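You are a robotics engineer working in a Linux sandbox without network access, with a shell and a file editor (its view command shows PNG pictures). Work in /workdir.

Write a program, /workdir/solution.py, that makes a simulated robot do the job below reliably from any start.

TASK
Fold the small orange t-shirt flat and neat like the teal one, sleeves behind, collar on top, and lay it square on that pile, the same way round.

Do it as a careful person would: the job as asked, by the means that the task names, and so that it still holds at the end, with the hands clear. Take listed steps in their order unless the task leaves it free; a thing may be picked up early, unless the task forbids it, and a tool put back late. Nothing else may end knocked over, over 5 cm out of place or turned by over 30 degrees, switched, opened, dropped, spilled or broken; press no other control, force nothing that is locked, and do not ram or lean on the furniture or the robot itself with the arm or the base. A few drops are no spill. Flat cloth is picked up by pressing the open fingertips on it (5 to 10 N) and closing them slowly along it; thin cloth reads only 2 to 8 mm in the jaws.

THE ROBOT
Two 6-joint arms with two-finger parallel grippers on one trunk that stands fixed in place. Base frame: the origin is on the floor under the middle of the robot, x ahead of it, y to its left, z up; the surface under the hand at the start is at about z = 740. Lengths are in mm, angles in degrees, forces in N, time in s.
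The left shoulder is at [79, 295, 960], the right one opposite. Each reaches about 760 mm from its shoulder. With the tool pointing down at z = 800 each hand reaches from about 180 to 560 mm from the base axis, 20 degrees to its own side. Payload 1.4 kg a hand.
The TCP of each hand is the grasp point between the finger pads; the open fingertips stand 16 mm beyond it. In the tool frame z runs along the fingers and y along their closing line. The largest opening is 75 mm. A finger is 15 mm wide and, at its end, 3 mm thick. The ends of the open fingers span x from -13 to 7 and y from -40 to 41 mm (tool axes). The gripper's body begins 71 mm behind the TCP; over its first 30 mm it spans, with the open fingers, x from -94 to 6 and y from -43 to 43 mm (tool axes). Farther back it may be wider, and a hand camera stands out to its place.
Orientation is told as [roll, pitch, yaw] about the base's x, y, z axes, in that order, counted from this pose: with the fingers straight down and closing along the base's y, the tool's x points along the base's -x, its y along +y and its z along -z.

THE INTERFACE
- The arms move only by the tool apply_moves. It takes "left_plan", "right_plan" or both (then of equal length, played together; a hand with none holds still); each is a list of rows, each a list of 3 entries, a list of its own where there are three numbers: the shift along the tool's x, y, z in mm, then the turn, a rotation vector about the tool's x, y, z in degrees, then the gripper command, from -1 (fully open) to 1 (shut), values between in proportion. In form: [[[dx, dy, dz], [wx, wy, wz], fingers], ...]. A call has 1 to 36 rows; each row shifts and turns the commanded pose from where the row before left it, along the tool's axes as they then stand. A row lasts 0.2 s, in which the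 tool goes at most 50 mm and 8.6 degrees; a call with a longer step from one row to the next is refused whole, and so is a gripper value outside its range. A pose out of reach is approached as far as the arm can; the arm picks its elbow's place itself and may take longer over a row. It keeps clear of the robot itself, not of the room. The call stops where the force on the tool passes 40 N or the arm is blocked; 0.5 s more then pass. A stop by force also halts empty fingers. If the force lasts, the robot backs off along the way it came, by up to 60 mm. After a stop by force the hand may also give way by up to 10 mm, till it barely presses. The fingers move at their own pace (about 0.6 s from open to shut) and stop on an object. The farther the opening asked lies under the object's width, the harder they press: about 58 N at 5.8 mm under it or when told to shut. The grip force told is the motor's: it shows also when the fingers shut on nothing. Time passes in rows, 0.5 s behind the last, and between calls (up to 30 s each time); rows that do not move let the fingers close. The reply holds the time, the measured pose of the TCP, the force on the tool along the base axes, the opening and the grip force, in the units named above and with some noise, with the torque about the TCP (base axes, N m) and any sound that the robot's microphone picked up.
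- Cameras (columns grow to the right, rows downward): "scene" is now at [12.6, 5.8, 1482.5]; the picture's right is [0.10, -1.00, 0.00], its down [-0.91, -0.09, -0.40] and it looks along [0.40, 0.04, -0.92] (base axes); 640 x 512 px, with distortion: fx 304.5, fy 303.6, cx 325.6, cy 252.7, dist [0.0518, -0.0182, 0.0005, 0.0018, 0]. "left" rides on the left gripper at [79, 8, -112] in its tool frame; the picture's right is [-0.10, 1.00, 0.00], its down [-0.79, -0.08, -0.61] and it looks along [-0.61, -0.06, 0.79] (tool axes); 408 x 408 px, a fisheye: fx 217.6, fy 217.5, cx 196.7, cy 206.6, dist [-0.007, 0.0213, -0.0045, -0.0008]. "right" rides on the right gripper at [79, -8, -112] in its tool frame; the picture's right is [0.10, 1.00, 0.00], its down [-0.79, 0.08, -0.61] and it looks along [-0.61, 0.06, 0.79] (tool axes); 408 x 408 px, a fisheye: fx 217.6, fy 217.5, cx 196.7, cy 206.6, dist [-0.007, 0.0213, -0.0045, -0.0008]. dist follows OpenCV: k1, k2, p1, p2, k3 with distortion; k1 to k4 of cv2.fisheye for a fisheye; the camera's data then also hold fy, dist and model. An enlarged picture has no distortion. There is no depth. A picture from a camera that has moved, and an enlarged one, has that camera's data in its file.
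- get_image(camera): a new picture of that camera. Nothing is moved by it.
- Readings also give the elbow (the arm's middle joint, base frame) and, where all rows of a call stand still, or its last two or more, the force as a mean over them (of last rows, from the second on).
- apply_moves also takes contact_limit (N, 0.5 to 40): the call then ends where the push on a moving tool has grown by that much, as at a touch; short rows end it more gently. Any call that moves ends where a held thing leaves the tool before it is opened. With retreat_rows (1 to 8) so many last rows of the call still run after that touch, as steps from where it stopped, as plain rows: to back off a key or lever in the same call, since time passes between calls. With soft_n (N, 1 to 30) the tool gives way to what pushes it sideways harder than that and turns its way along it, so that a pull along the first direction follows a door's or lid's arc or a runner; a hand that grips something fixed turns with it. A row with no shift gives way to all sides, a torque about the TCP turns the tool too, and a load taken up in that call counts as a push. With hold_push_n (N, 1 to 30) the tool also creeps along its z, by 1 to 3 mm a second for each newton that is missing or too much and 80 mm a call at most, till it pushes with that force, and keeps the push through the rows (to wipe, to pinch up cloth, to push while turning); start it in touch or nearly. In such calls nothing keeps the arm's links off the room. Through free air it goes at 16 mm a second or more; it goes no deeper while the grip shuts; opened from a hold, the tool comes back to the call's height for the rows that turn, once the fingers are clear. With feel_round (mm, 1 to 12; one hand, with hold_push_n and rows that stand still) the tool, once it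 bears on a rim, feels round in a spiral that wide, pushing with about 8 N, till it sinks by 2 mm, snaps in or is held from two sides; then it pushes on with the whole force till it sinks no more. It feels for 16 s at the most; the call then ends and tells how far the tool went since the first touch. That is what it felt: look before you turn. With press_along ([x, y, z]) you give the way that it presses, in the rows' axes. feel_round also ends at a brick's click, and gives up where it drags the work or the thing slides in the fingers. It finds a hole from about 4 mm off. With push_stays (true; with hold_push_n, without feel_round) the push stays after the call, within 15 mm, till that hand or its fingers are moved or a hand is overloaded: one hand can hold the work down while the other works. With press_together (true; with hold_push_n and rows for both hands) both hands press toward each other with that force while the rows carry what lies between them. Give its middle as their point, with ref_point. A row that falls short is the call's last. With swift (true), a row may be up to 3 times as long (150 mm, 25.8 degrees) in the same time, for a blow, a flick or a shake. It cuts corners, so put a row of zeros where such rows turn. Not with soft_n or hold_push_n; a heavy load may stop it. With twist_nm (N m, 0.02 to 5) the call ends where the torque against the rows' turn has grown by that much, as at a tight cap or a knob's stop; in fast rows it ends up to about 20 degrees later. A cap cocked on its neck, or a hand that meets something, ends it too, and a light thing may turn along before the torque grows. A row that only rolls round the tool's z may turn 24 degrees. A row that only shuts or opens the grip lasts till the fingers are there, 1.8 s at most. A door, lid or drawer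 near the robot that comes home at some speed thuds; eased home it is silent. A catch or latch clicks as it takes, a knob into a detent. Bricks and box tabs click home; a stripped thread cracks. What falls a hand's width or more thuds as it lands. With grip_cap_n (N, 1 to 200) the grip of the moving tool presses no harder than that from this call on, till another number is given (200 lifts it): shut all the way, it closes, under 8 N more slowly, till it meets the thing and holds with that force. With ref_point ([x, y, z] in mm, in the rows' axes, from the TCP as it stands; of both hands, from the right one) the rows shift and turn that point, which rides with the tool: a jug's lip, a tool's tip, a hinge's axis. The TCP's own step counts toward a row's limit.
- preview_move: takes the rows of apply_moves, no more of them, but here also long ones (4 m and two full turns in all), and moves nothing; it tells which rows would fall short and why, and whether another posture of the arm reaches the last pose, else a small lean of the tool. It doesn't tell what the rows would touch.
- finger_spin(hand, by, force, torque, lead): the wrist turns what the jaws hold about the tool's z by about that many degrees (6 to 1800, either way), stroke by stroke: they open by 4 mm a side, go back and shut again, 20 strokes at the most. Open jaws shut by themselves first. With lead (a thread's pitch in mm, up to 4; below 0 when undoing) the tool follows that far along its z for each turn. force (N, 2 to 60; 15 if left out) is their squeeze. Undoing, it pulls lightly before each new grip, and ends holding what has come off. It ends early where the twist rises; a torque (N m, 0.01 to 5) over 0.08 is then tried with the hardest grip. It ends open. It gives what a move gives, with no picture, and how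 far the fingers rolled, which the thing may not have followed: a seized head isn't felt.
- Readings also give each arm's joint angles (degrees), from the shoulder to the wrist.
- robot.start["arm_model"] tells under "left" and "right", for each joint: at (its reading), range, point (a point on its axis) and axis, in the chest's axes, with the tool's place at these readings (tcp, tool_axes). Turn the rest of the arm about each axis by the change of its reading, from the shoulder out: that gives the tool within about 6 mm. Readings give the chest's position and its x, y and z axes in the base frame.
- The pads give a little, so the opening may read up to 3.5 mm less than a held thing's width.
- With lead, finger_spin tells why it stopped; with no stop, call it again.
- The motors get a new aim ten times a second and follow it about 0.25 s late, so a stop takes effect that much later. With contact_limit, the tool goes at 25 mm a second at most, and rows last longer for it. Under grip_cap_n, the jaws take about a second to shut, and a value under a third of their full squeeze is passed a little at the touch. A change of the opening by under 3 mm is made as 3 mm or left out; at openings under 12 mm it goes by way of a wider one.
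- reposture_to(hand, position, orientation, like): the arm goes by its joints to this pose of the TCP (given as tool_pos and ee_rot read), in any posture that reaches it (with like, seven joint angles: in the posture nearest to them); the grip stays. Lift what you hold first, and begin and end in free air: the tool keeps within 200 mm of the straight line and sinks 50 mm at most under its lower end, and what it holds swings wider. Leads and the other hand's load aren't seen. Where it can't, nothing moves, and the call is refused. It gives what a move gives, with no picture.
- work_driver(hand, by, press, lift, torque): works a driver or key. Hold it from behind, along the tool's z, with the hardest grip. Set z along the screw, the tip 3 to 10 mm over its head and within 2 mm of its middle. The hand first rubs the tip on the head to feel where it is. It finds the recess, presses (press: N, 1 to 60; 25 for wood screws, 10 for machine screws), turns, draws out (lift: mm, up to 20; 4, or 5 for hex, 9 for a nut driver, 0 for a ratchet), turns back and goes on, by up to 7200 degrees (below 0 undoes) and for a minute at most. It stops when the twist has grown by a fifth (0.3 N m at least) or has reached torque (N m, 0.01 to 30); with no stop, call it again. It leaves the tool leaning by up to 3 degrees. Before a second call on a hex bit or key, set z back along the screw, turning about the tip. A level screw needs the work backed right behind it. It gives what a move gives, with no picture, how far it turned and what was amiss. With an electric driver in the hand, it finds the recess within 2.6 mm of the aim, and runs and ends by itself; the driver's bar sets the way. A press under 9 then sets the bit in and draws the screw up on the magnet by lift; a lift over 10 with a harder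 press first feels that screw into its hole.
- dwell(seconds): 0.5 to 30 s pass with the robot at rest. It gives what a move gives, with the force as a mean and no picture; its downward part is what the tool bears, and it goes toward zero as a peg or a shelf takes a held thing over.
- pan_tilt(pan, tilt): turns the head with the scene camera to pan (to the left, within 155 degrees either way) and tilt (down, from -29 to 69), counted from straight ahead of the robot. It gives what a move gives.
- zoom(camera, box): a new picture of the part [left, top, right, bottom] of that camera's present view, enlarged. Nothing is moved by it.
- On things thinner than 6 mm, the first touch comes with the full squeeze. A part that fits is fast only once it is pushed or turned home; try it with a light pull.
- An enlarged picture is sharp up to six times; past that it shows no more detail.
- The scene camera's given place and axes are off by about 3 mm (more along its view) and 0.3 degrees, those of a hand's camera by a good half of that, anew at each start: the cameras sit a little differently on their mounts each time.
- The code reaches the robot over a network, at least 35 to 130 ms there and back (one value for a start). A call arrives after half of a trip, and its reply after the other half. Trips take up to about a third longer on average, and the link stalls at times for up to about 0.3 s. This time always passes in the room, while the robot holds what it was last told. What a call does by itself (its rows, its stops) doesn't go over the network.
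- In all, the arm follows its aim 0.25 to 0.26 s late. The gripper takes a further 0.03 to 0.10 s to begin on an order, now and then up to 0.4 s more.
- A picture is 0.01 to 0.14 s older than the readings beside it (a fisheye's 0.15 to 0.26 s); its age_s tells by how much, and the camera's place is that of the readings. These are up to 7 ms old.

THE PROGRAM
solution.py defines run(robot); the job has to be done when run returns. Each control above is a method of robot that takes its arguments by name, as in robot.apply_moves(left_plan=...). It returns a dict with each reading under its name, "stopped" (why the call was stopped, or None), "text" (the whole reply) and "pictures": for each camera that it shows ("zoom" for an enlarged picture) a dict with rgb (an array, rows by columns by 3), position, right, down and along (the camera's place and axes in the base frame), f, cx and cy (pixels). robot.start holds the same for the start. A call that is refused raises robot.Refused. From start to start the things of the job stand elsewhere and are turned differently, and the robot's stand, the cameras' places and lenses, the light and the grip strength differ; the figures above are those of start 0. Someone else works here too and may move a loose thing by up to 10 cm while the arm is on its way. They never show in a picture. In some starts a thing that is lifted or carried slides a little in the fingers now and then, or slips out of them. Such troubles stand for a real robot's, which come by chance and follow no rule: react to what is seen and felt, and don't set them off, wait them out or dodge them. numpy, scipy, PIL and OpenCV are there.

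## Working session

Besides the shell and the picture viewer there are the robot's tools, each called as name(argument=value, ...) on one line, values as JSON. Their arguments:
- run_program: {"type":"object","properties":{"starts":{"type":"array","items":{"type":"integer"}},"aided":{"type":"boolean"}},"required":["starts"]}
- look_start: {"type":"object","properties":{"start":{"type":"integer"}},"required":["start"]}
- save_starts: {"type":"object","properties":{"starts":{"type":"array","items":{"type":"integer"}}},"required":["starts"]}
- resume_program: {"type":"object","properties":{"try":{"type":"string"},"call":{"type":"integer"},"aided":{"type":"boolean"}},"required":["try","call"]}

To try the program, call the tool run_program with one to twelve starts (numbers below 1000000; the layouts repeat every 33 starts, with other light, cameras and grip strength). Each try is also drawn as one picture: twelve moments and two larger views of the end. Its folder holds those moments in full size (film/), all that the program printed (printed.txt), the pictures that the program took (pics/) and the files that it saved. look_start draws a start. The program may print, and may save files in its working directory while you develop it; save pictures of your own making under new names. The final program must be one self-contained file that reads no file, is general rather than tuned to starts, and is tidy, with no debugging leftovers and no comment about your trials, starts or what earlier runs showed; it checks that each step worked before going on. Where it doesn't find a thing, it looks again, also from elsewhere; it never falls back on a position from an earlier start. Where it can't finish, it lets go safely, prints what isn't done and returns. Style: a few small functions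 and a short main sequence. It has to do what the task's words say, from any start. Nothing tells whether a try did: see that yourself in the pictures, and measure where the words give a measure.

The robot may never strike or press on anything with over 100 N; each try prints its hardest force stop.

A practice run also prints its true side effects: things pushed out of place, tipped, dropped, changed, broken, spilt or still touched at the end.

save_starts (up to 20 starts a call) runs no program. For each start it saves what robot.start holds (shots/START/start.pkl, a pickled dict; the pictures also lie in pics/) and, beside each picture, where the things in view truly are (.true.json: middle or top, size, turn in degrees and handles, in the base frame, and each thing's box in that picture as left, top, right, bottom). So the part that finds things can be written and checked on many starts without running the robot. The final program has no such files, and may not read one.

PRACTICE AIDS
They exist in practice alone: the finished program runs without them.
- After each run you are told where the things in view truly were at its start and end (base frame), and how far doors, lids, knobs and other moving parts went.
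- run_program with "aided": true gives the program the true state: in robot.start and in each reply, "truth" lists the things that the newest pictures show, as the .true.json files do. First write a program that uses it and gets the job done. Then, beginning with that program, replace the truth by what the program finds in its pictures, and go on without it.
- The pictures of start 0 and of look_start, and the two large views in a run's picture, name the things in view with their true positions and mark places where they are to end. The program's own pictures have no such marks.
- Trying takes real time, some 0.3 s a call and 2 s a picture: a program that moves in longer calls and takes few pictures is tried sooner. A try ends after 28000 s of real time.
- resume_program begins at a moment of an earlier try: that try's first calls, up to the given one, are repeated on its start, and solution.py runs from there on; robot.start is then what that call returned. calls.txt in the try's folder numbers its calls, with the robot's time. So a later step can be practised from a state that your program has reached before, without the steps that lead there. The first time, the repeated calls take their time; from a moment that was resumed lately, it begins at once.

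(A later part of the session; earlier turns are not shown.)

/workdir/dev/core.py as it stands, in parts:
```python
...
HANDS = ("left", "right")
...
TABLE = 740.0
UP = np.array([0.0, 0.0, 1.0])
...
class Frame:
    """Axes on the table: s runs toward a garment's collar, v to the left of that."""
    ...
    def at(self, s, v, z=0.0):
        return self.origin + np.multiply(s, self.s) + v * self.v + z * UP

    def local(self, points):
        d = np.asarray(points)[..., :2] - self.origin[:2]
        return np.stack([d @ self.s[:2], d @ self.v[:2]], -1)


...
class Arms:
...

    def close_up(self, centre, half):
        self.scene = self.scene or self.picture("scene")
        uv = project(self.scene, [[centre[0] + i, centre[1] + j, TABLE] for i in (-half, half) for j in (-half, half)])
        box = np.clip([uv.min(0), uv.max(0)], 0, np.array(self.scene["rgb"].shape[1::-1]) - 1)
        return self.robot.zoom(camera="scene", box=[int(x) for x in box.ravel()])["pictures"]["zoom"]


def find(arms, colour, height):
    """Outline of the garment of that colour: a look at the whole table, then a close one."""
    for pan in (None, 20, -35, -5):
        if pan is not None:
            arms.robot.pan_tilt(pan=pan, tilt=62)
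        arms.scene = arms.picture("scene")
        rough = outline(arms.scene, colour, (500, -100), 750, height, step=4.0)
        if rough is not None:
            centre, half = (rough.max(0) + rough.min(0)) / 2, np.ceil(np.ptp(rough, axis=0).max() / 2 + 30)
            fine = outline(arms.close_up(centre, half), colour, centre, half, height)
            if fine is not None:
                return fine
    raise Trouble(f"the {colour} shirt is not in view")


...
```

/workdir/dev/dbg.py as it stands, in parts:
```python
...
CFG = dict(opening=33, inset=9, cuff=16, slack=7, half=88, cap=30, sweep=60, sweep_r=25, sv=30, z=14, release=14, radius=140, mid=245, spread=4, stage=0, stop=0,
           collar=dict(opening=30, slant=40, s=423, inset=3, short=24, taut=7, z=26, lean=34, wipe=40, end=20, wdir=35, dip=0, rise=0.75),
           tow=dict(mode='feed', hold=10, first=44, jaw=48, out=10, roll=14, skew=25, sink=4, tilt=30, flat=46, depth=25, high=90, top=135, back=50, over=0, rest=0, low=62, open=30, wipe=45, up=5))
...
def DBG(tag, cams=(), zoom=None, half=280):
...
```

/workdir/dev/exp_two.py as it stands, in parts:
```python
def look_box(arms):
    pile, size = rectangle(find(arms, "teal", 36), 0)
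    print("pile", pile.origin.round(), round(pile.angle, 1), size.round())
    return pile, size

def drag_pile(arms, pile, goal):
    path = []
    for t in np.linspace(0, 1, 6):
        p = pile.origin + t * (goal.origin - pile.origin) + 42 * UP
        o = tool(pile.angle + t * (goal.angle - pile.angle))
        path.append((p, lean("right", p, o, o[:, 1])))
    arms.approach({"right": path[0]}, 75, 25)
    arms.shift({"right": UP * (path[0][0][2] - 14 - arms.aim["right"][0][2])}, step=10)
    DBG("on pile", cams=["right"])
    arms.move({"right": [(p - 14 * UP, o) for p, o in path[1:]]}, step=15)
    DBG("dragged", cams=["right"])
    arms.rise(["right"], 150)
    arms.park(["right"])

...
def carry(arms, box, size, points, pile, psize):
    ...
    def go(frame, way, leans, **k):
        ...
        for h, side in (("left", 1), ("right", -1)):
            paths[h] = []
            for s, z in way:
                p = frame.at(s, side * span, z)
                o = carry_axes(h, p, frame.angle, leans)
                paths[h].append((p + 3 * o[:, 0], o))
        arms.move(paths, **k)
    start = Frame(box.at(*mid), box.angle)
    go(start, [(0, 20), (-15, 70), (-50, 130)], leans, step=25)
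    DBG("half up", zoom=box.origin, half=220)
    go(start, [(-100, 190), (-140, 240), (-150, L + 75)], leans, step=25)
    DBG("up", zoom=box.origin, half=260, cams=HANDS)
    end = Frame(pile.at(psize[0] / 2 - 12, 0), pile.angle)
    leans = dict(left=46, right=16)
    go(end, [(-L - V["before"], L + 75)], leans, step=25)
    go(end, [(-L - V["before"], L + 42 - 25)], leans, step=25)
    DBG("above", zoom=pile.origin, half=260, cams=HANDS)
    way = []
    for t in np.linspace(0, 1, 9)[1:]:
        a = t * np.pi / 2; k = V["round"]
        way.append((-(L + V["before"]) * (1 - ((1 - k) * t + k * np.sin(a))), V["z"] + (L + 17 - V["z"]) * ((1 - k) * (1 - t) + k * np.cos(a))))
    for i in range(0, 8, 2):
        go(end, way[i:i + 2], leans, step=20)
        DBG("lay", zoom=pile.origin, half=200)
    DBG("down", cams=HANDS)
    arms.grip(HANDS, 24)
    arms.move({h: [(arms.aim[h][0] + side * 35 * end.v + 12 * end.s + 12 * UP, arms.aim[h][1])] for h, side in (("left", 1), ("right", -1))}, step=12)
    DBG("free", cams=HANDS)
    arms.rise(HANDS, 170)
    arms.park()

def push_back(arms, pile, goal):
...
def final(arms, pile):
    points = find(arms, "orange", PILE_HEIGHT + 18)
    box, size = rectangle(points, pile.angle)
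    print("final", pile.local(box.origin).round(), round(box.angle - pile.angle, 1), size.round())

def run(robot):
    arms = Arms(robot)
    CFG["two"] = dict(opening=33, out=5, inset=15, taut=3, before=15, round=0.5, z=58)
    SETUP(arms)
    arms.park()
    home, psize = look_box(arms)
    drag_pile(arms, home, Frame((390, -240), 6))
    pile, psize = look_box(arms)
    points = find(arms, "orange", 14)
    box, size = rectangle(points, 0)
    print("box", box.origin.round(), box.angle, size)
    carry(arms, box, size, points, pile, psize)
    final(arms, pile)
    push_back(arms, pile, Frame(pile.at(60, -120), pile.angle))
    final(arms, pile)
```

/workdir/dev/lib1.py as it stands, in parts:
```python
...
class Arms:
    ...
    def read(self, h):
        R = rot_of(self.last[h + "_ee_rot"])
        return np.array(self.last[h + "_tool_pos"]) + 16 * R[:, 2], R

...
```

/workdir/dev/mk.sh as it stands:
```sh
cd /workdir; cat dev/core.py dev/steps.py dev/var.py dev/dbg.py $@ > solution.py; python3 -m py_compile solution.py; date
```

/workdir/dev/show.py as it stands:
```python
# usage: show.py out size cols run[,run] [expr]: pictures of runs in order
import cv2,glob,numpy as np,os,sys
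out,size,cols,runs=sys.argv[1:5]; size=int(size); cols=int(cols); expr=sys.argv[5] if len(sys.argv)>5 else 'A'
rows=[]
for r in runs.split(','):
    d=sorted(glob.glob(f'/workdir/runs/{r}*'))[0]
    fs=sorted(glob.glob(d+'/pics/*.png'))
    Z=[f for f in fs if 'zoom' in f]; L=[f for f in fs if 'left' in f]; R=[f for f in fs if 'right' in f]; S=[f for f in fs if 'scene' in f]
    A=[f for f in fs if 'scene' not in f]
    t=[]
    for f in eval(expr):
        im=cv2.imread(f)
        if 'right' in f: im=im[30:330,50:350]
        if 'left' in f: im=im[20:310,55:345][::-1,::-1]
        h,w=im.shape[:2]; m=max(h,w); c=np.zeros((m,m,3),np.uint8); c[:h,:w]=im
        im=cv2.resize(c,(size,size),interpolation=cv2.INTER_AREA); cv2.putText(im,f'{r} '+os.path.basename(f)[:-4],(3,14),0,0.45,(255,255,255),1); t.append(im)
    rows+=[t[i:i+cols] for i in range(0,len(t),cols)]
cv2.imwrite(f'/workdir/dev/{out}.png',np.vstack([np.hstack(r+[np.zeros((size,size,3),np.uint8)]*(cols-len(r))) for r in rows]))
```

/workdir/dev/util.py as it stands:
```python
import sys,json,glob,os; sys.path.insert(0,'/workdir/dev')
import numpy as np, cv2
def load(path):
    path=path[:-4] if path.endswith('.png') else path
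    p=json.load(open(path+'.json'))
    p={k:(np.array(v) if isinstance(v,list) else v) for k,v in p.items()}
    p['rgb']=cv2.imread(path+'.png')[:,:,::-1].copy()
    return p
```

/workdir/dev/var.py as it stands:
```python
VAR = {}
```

View /workdir/dev/a.png

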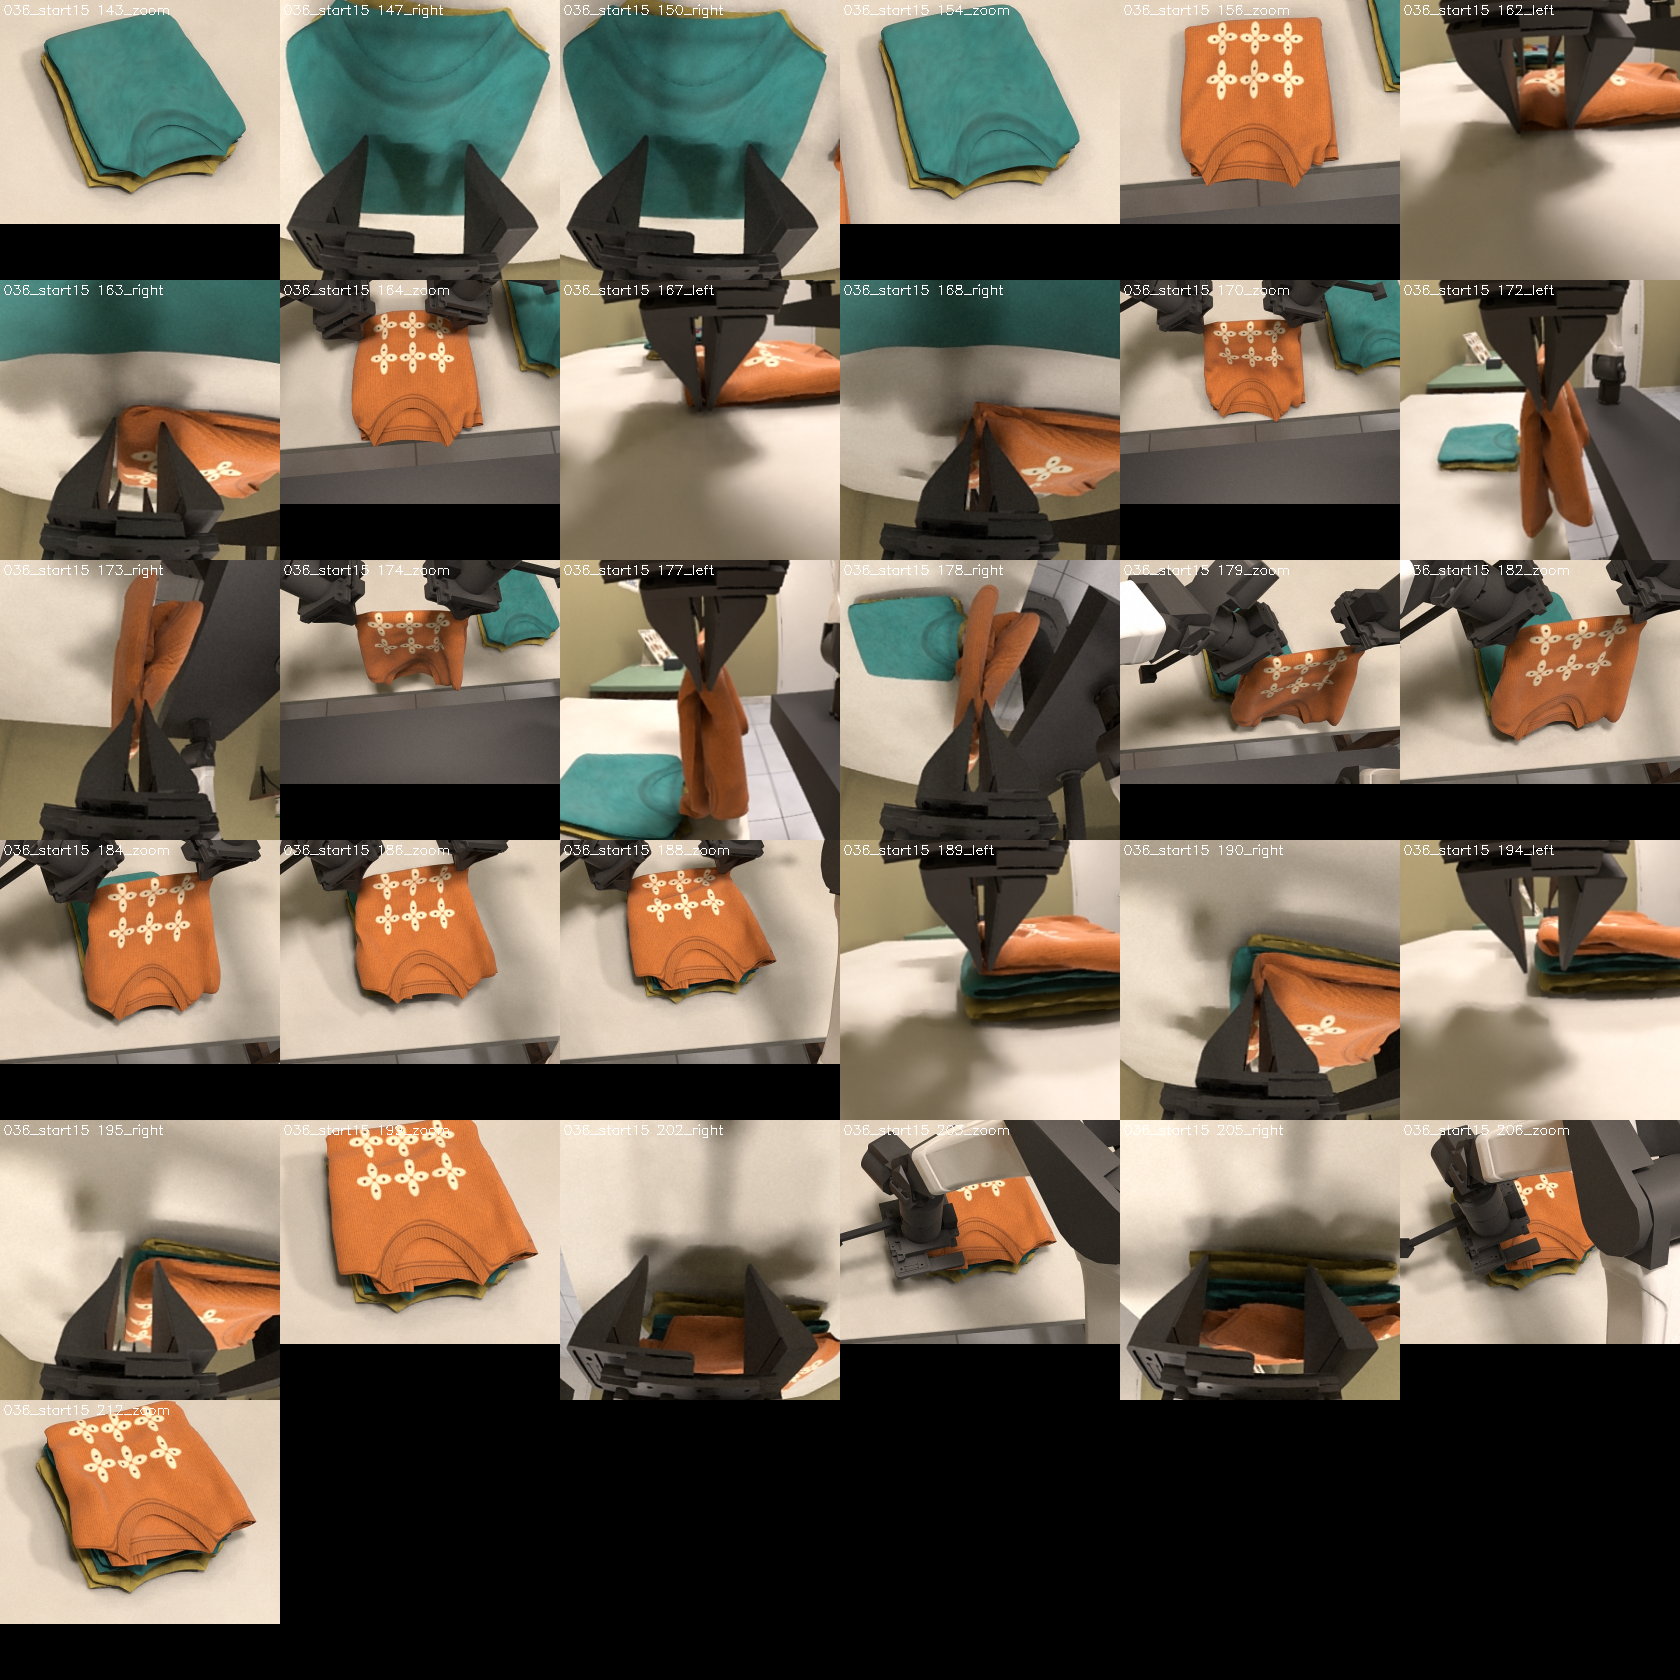

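```bash
cd /workdir/dev; python3 show.py a 560 3 036_start15 "[Z[2],Z[5],Z[6],Z[8],Z[10],Z[-1]]"
```

```text
(no output)
```

View /workdir/dev/a.png

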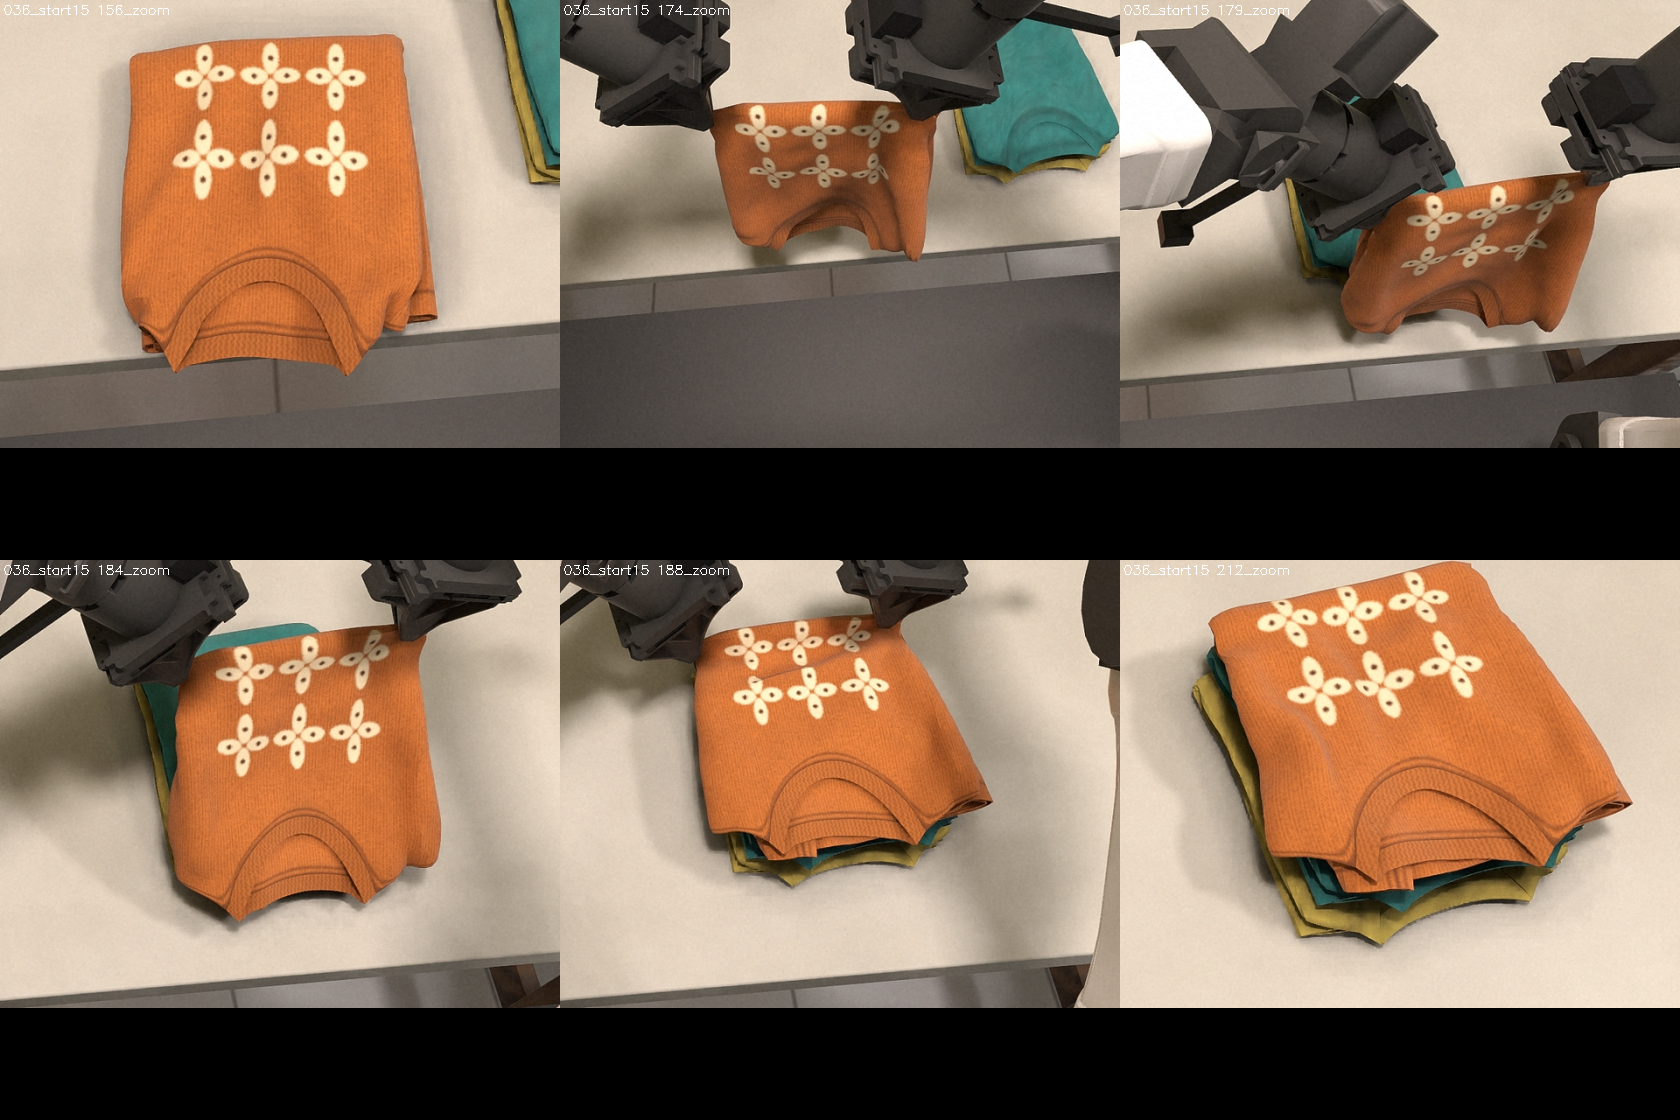

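```bash
cd /workdir/dev; python3 - <<'EOF'
s=open('exp_two.py').read()
a=s.index('    go(start, [(0, 20), (-15, 70), (-50, 130)]'); b=s.index('    DBG("down", cams=HANDS)')
s=s[:a]+'''    H = V["h"]
    go(start, [(0, 20), (-15, 55), (-45, 95), (-(H - 22), H)], leans, step=20)
    DBG("up", zoom=box.origin, half=220, cams=HANDS)
    end = Frame(pile.at(psize[0] / 2 - 12, 0), pile.angle)
    leans = dict(left=48, right=18)
    s0 = end.local(start.at(-(H - 22), 0))[0]
    go(end, [(s0, H)], leans, step=20)
    DBG("across", zoom=end.at(-250, 0), half=220, cams=HANDS)
    way = [(s0 + (V["st"] - s0) * t, H + (V["top"] - H) * min(1, 1.5 * t)) for t in (0.33, 0.67, 1)]
    way += [(V["st"] * (1 - np.sin(t * np.pi / 2)), V["top"] + t * (V["z"] - V["top"])) for t in (0.33, 0.67, 1)]
    for i in range(0, 6, 2):
        go(end, way[i:i + 2], leans, step=20)
        DBG("lay", zoom=pile.at(-40, 0), half=220)
'''+s[b:]
s=s.replace('round=0.5, z=58)','round=0.5, z=58, h=140, top=170, st=-60, x=460, y=-222)').replace('Frame((390, -240), 6)','Frame((CFG["two"]["x"] - 20, CFG["two"]["y"] + 6), 0)')
s=s.replace('''    push_back(arms, pile, Frame(pile.at(60, -120), pile.angle))
    final(arms, pile)
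''','')
open('exp_two.py','w').write(s)
EOF
bash mk.sh dev/exp_two.py
```

```text
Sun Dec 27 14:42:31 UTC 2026
```

resume_program(try="031_start15", call=115)

```text
start 15: the program ran to its end; ended at 211 s after 50 calls; force stops 0; side effects: child pile was pushed out of place; picture: runs/037_start15/film.png
truly, at the start (base frame, mm): small orange t-shirt middle [520.0, 131.0, 742.0], its own corners (two of the hem, then the upper outer ends) [[713.0, 341.0, 742.0], [781.0, 15.0, 742.0], [459.0, -140.0, 743.0], [356.0, 355.0, 743.0]], the middle of its top edge [321.0, 90.0, 742.0], 100% lying open; folded teal t-shirt middle [552.0, -340.0, 771.0], turned 101.0 degrees; folded yellow t-shirt middle [539.0, -341.0, 750.0], turned 99.0 degrees
truly, at the end (base frame, mm): small orange t-shirt middle [483.0, -238.0, 795.0], its own corners (two of the hem, then the upper outer ends) [[386.0, -272.0, 793.0], [375.0, -212.0, 793.0], [489.0, -253.0, 788.0], [516.0, -309.0, 793.0]], the middle of its top edge [372.0, -222.0, 793.0], 28% lying open
```

```bash
cd /workdir/dev; cat ../runs/037_start15/log.txt; python3 show.py a 420 4 037_start15 "Z[2:]+[L[3],R[5]]"
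```

```text
{}
pile [ 540. -336.  740.] 11.9 [218. 188.]
on pile t=168/13 | r [ 544 -339  780] e[ 3 -3 12] F[ 2 -1  3] w75.1
dragged t=172/20 | r [ 456 -227  776] e[ 16 -11   8] F[ 4 -1  6] w75.1
pile [ 456. -233.  740.] 2.9 [218. 185.]
box [314.   7. 740.] 0.0 [230. 190.]
pressed t=186/58 | l [414  81 747] e[ 8  5 16] F[-2  2  9] w32.8 | r [419 -71 747] e[ 3  3 16] F[-2 -1  7] w32.0
shut t=189/84 | l [421  79 747] e[15  3 16] F[0 1 7] w4.0 | r [423 -66 747] e[ 6  8 17] F[-2  0  7] w5.6
up t=192/106 | l [300  84 878] e[4 0 0] F[ 2 -1  0] w4.0 | r [301 -74 880] e[5 4 1] F[2 1 0] w5.6
across t=196/125 | l [ 308 -159  882] e[3 2 4] F[-1  1  0] w4.0 | r [ 309 -315  877] e[-4  6 -2] F[0 3 0] w5.6
lay t=198/139 | l [ 432 -154  911] e[3 0 3] F[-3  1 -2] w3.8 | r [ 432 -310  909] e[-5  4  0] F[-2  2 -2] w5.6
lay t=200/152 | l [ 517 -150  875] e[-2  0  4] F[1 0 0] w3.8 | r [ 522 -306  875] e[-5  4  3] F[-6  1 -1] w5.6
lay t=202/165 | l [ 553 -146  805] e[3 2 9] F[-5  2  0] w3.8 | r [ 558 -304  803] e[1 5 6] F[0 2 1] w5.6
down t=202/167 | l [ 553 -146  805] e[3 2 9] F[-5  2  0] w3.8 | r [ 558 -304  803] e[1 5 6] F[0 2 1] w5.6
  !! margin right [ 571. -343.  809.] 511.0 [ 69.  31.  83.  18. 100.]
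free t=204/189 | l [ 563 -106  797] e[  3   6 -11] F[ 3 -1 -1] w23.8 | r [ 570 -342  812] e[-1  1  3] F[-3  1 -1] w23.6
final [1. 1.] -4.3 [229. 204.]
```

View /workdir/dev/a.png

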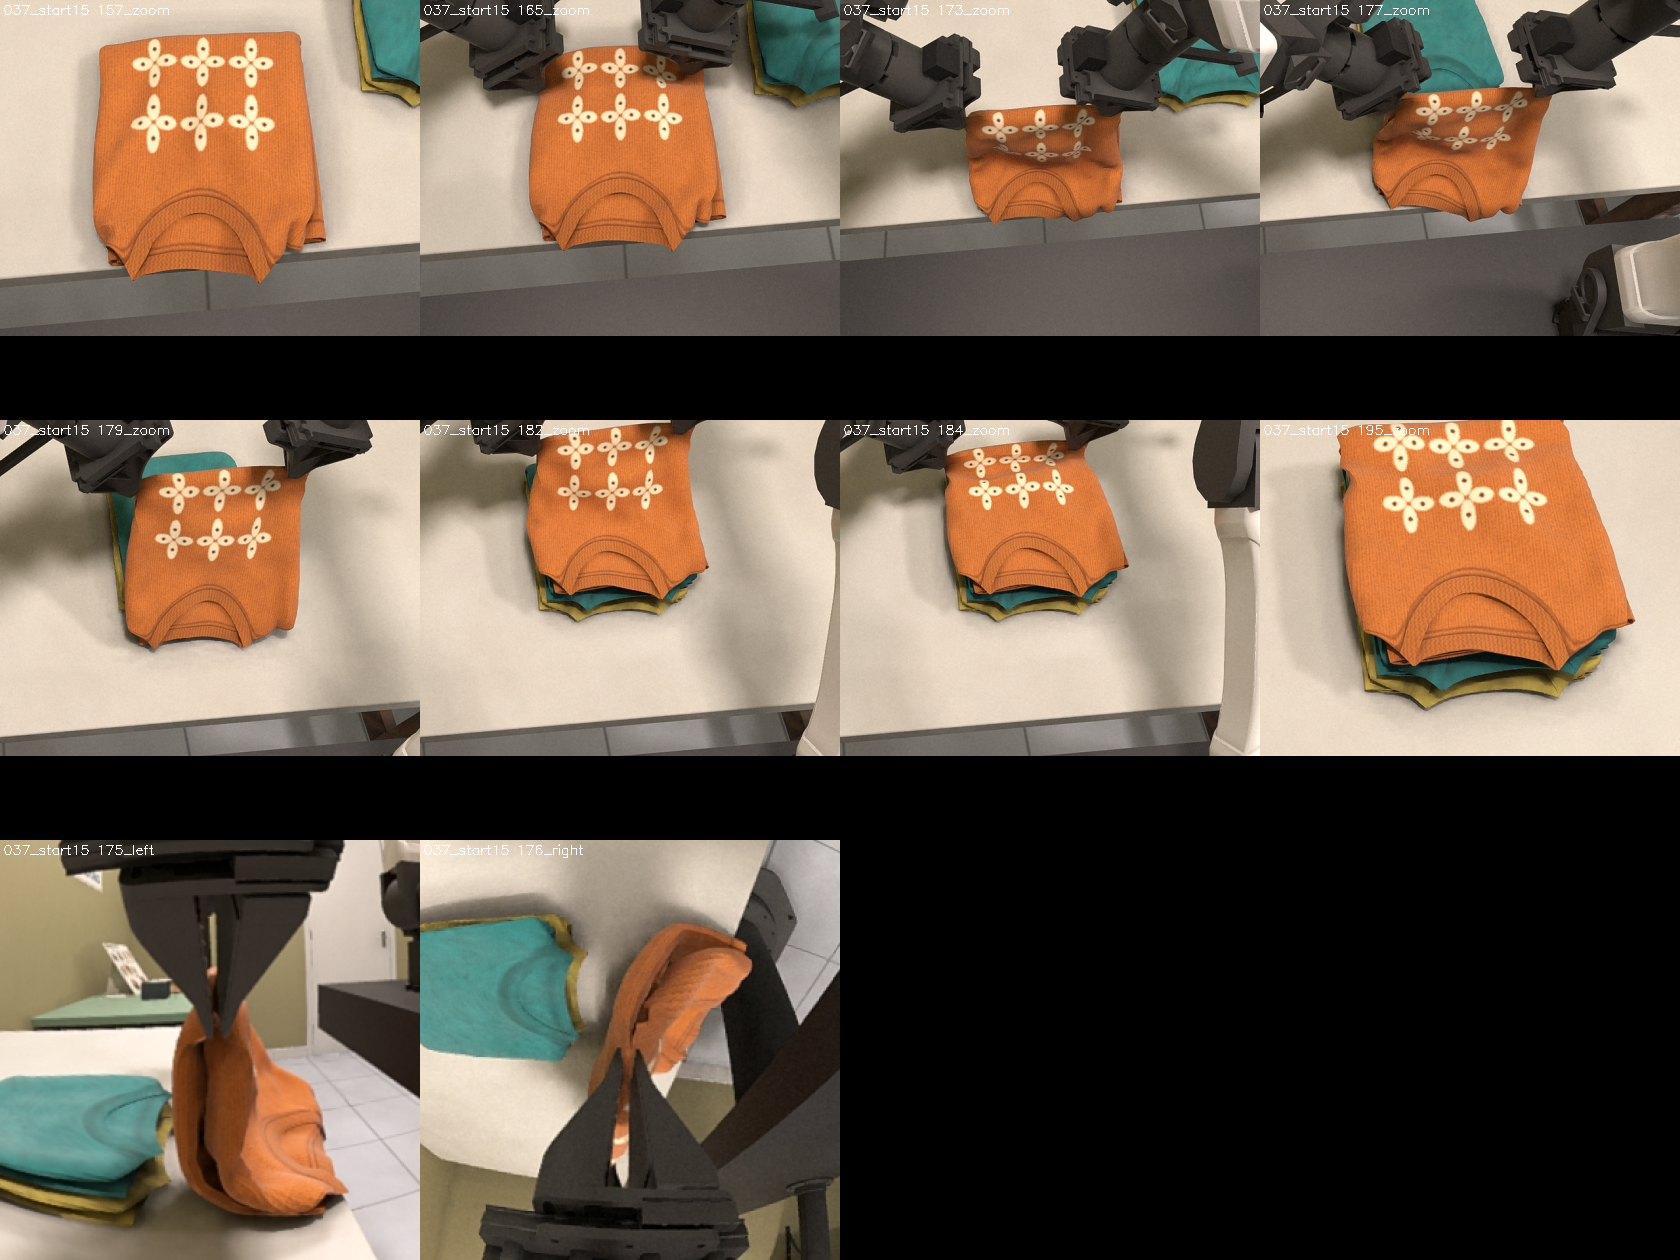

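```bash
cd /workdir/dev; python3 tops.py a 031 0,2,5,6,11,14,15,18,19,24,25,26 "5:6" 420 4; grep -h "radial" ../runs/031_start*/log.txt
```

```text
radial frame [225.  -9.] 1.1 v+ [89. 89.] v- [-90. -88.] ext [  4. -90.] [442.  90.]
radial frame [225. -10.] 2.6 v+ [89. 89.] v- [-90. -87.] ext [  3. -90.] [441.  91.]
radial frame [229.   3.] 0.1 v+ [87. 85.] v- [-86. -87.] ext [  1. -87.] [448.  88.]
radial frame [205.   5.] -1.1 v+ [88. 87.] v- [-90. -84.] ext [  2. -90.] [446.  89.]
radial frame [212.  52.] 1.6 v+ [92. 87.] v- [-92. -87.] ext [  1. -96.] [446.  91.]
radial frame [214.  -8.] -0.2 v+ [89. 87.] v- [-89. -86.] ext [  5. -89.] [444.  89.]
radial frame [221.   6.] 0.7 v+ [89. 87.] v- [-90. -86.] ext [  2. -91.] [445.  90.]
radial frame [224.  12.] 0.0 v+ [90. 88.] v- [-91. -88.] ext [  3. -91.] [447.  90.]
radial frame [231. -20.] 4.3 v+ [91. 94.] v- [-90. -94.] ext [  1. -95.] [439.  94.]
radial frame [232.  13.] -0.5 v+ [87. 86.] v- [-85. -86.] ext [  2. -86.] [446.  87.]
radial frame [204.  19.] 0.9 v+ [90. 84.] v- [-89. -86.] ext [ -1. -90.] [447.  90.]
radial frame [215.  70.] -0.0 v+ [88. 87.] v- [-89. -85.] ext [  3. -90.] [444.  89.]
```

View /workdir/dev/a.png

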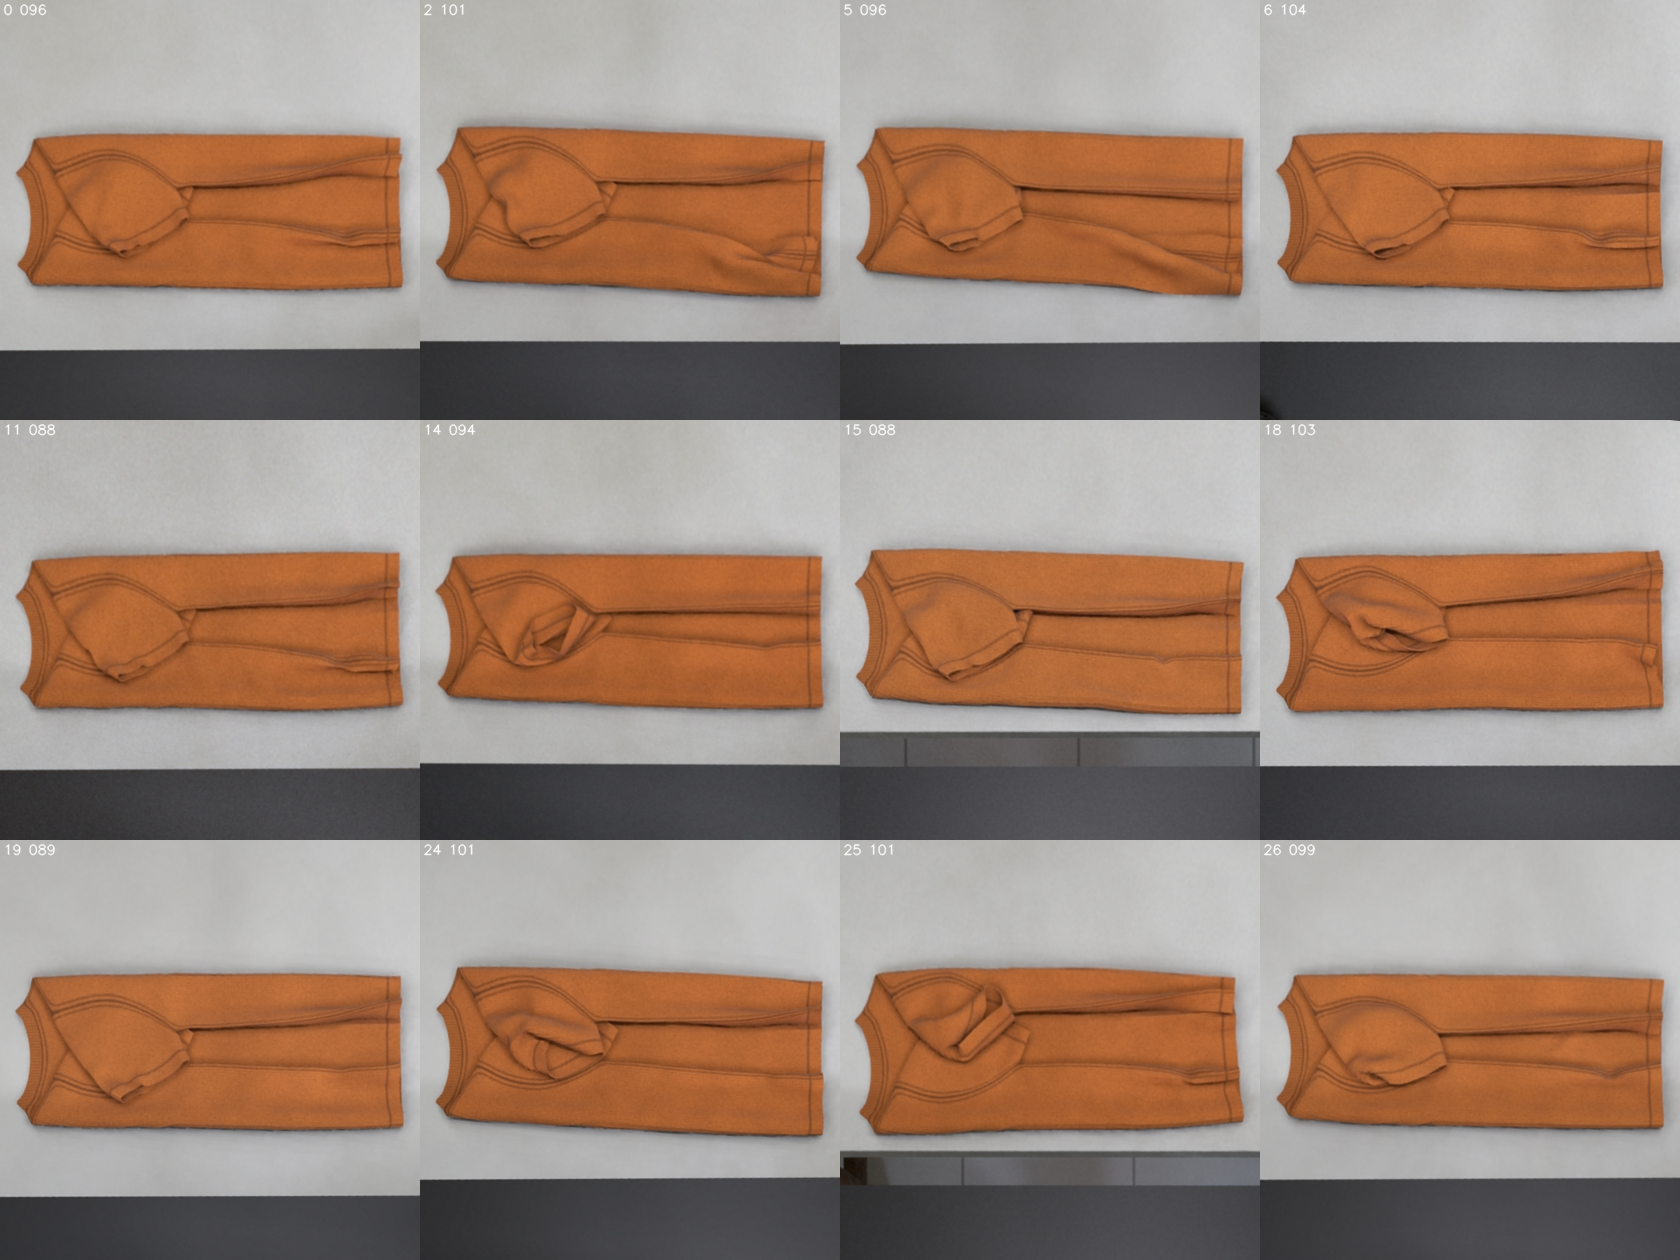

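```bash
cd /workdir/dev; python3 - <<'EOF'
s=open('core.py').read()
s=s.replace('''    def close_up(self, centre, half):''','''    def close_up(self, centre, half, height=0.0):''').replace('centre[1] + j, TABLE] for i','centre[1] + j, TABLE + height] for i').replace('arms.close_up(centre, half), colour','arms.close_up(centre, half, height), colour')
open('core.py','w').write(s)
s=open('exp_two.py').read()
s=s.replace('def drag_pile(arms, pile, goal):','def drag_pile(arms, pile, goal, z=42):').replace('+ 42 * UP\n','+ z * UP\n')
s=s.replace('''    drag_pile(arms, home, Frame((CFG''','''    drag_pile(arms, home, Frame(home.at(-70, 0), home.angle + 25))
    pile, psize = look_box(arms)
    drag_pile(arms, pile, Frame(pile.origin, pile.angle - 25))
    pile, psize = look_box(arms)
    drag_pile(arms, pile, Frame((CFG''')
s=s.replace('h=140, top=170, st=-60','h=130, top=130, st=-35')
s+='''    drag_pile(arms, pile, Frame(home.at(0, -60), home.angle + 10), 50)
    final(arms, home)
'''
open('exp_two.py','w').write(s)
EOF
bash mk.sh dev/exp_two.py
```

```text
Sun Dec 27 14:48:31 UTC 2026
```

resume_program(try="031_start15", call=115)

```text
start 15: the program ran to its end; ended at 249 s after 80 calls; force stops 0; side effects: none; picture: runs/038_start15/film.png
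truly, at the start (base frame, mm): small orange t-shirt middle [520.0, 131.0, 742.0], its own corners (two of the hem, then the upper outer ends) [[713.0, 341.0, 742.0], [781.0, 15.0, 742.0], [459.0, -140.0, 743.0], [356.0, 355.0, 743.0]], the middle of its top edge [321.0, 90.0, 742.0], 100% lying open; folded teal t-shirt middle [552.0, -340.0, 771.0], turned 101.0 degrees; folded yellow t-shirt middle [539.0, -341.0, 750.0], turned 99.0 degrees
truly, at the end (base frame, mm): small orange t-shirt middle [567.0, -384.0, 794.0], its own corners (two of the hem, then the upper outer ends) [[485.0, -448.0, 793.0], [454.0, -393.0, 793.0], [578.0, -395.0, 787.0], [619.0, -441.0, 793.0]], the middle of its top edge [458.0, -402.0, 794.0], 28% lying open
```

```bash
cd /workdir/dev; cat ../runs/038_start15/log.txt; python3 show.py a 420 4 038_start15 "Z[6:]+R[-2:]+L[-1:]"
```

```text
{}
pile [ 540. -336.  740.] 11.9 [218. 189.]
on pile t=168/14 | r [ 544 -338  780] e[ 4 -2 12] F[0 0 2] w75.1
dragged t=170/18 | r [ 492 -348  778] e[20  3 10] F[6 2 5] w74.9
pile [ 498. -339.  740.] 25.5 [218. 190.]
on pile t=181/34 | r [ 502 -339  779] e[ 4 -1 11] F[1 1 9] w75.1
dragged t=183/38 | r [ 509 -340  778] e[12 -1 10] F[-3  0  4] w75.1
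pile [ 497. -338.  740.] 24.7 [218. 190.]
on pile t=194/51 | r [ 500 -340  779] e[ 3 -2 11] F[0 0 3] w75.1
dragged t=196/56 | r [ 451 -227  777] e[ 11 -11   9] F[ 2 -3  5] w75.1
pile [ 447. -231.  740.] 3.0 [218. 184.]
box [314.   7. 740.] 0.0 [230. 190.]
pressed t=210/90 | l [412  80 747] e[ 6  4 16] F[-3  3 10] w32.8 | r [419 -70 747] e[ 4  5 16] F[-1 -1  8] w32.0
shut t=213/114 | l [421  78 747] e[14  2 16] F[-2  3  8] w4.1 | r [421 -66 748] e[ 6  9 16] F[-2 -2  7] w5.8
up t=216/137 | l [312  84 868] e[5 0 0] F[2 0 0] w4.1 | r [310 -74 868] e[ 4  3 -1] F[1 1 0] w5.8
across t=220/156 | l [ 319 -157  871] e[4 1 3] F[-2  1  0] w4.1 | r [ 320 -313  866] e[-4  6 -3] F[-2  2 -1] w5.8
lay t=222/172 | l [ 445 -150  871] e[2 1 3] F[-4  2 -1] w4.1 | r [ 448 -306  868] e[-2  6 -1] F[-4  1 -1] w5.8
lay t=224/184 | l [ 523 -148  849] e[ 0 -1  5] F[-1 -2  0] w4.1 | r [ 527 -303  845] e[-4  5  0] F[-3  1 -1] w5.8
lay t=226/195 | l [ 541 -147  801] e[1 0 5] F[-4  2  0] w4.1 | r [ 548 -301  801] e[-1  6  4] F[-1  0  2] w5.8
down t=226/197 | l [ 541 -147  801] e[1 0 5] F[-4  2  0] w4.1 | r [ 548 -301  801] e[-1  6  4] F[-1  0  2] w5.8
free t=228/211 | l [ 553 -107  796] e[  3   4 -12] F[ 6 -2 -2] w24.1 | r [ 561 -339  808] e[-1  2 -1] F[-7  1  0] w23.8
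final [-2.  1.] -1.3 [232. 201.]
on pile t=241/230 | r [ 449 -232  790] e[ 2 -1 14] F[-1  1  7] w74.5
dragged t=244/255 | r [ 547 -385  789] e[-6  9 13] F[-4  3  6] w74.5
final [ -7. -45.] 6.5 [231. 204.]
```

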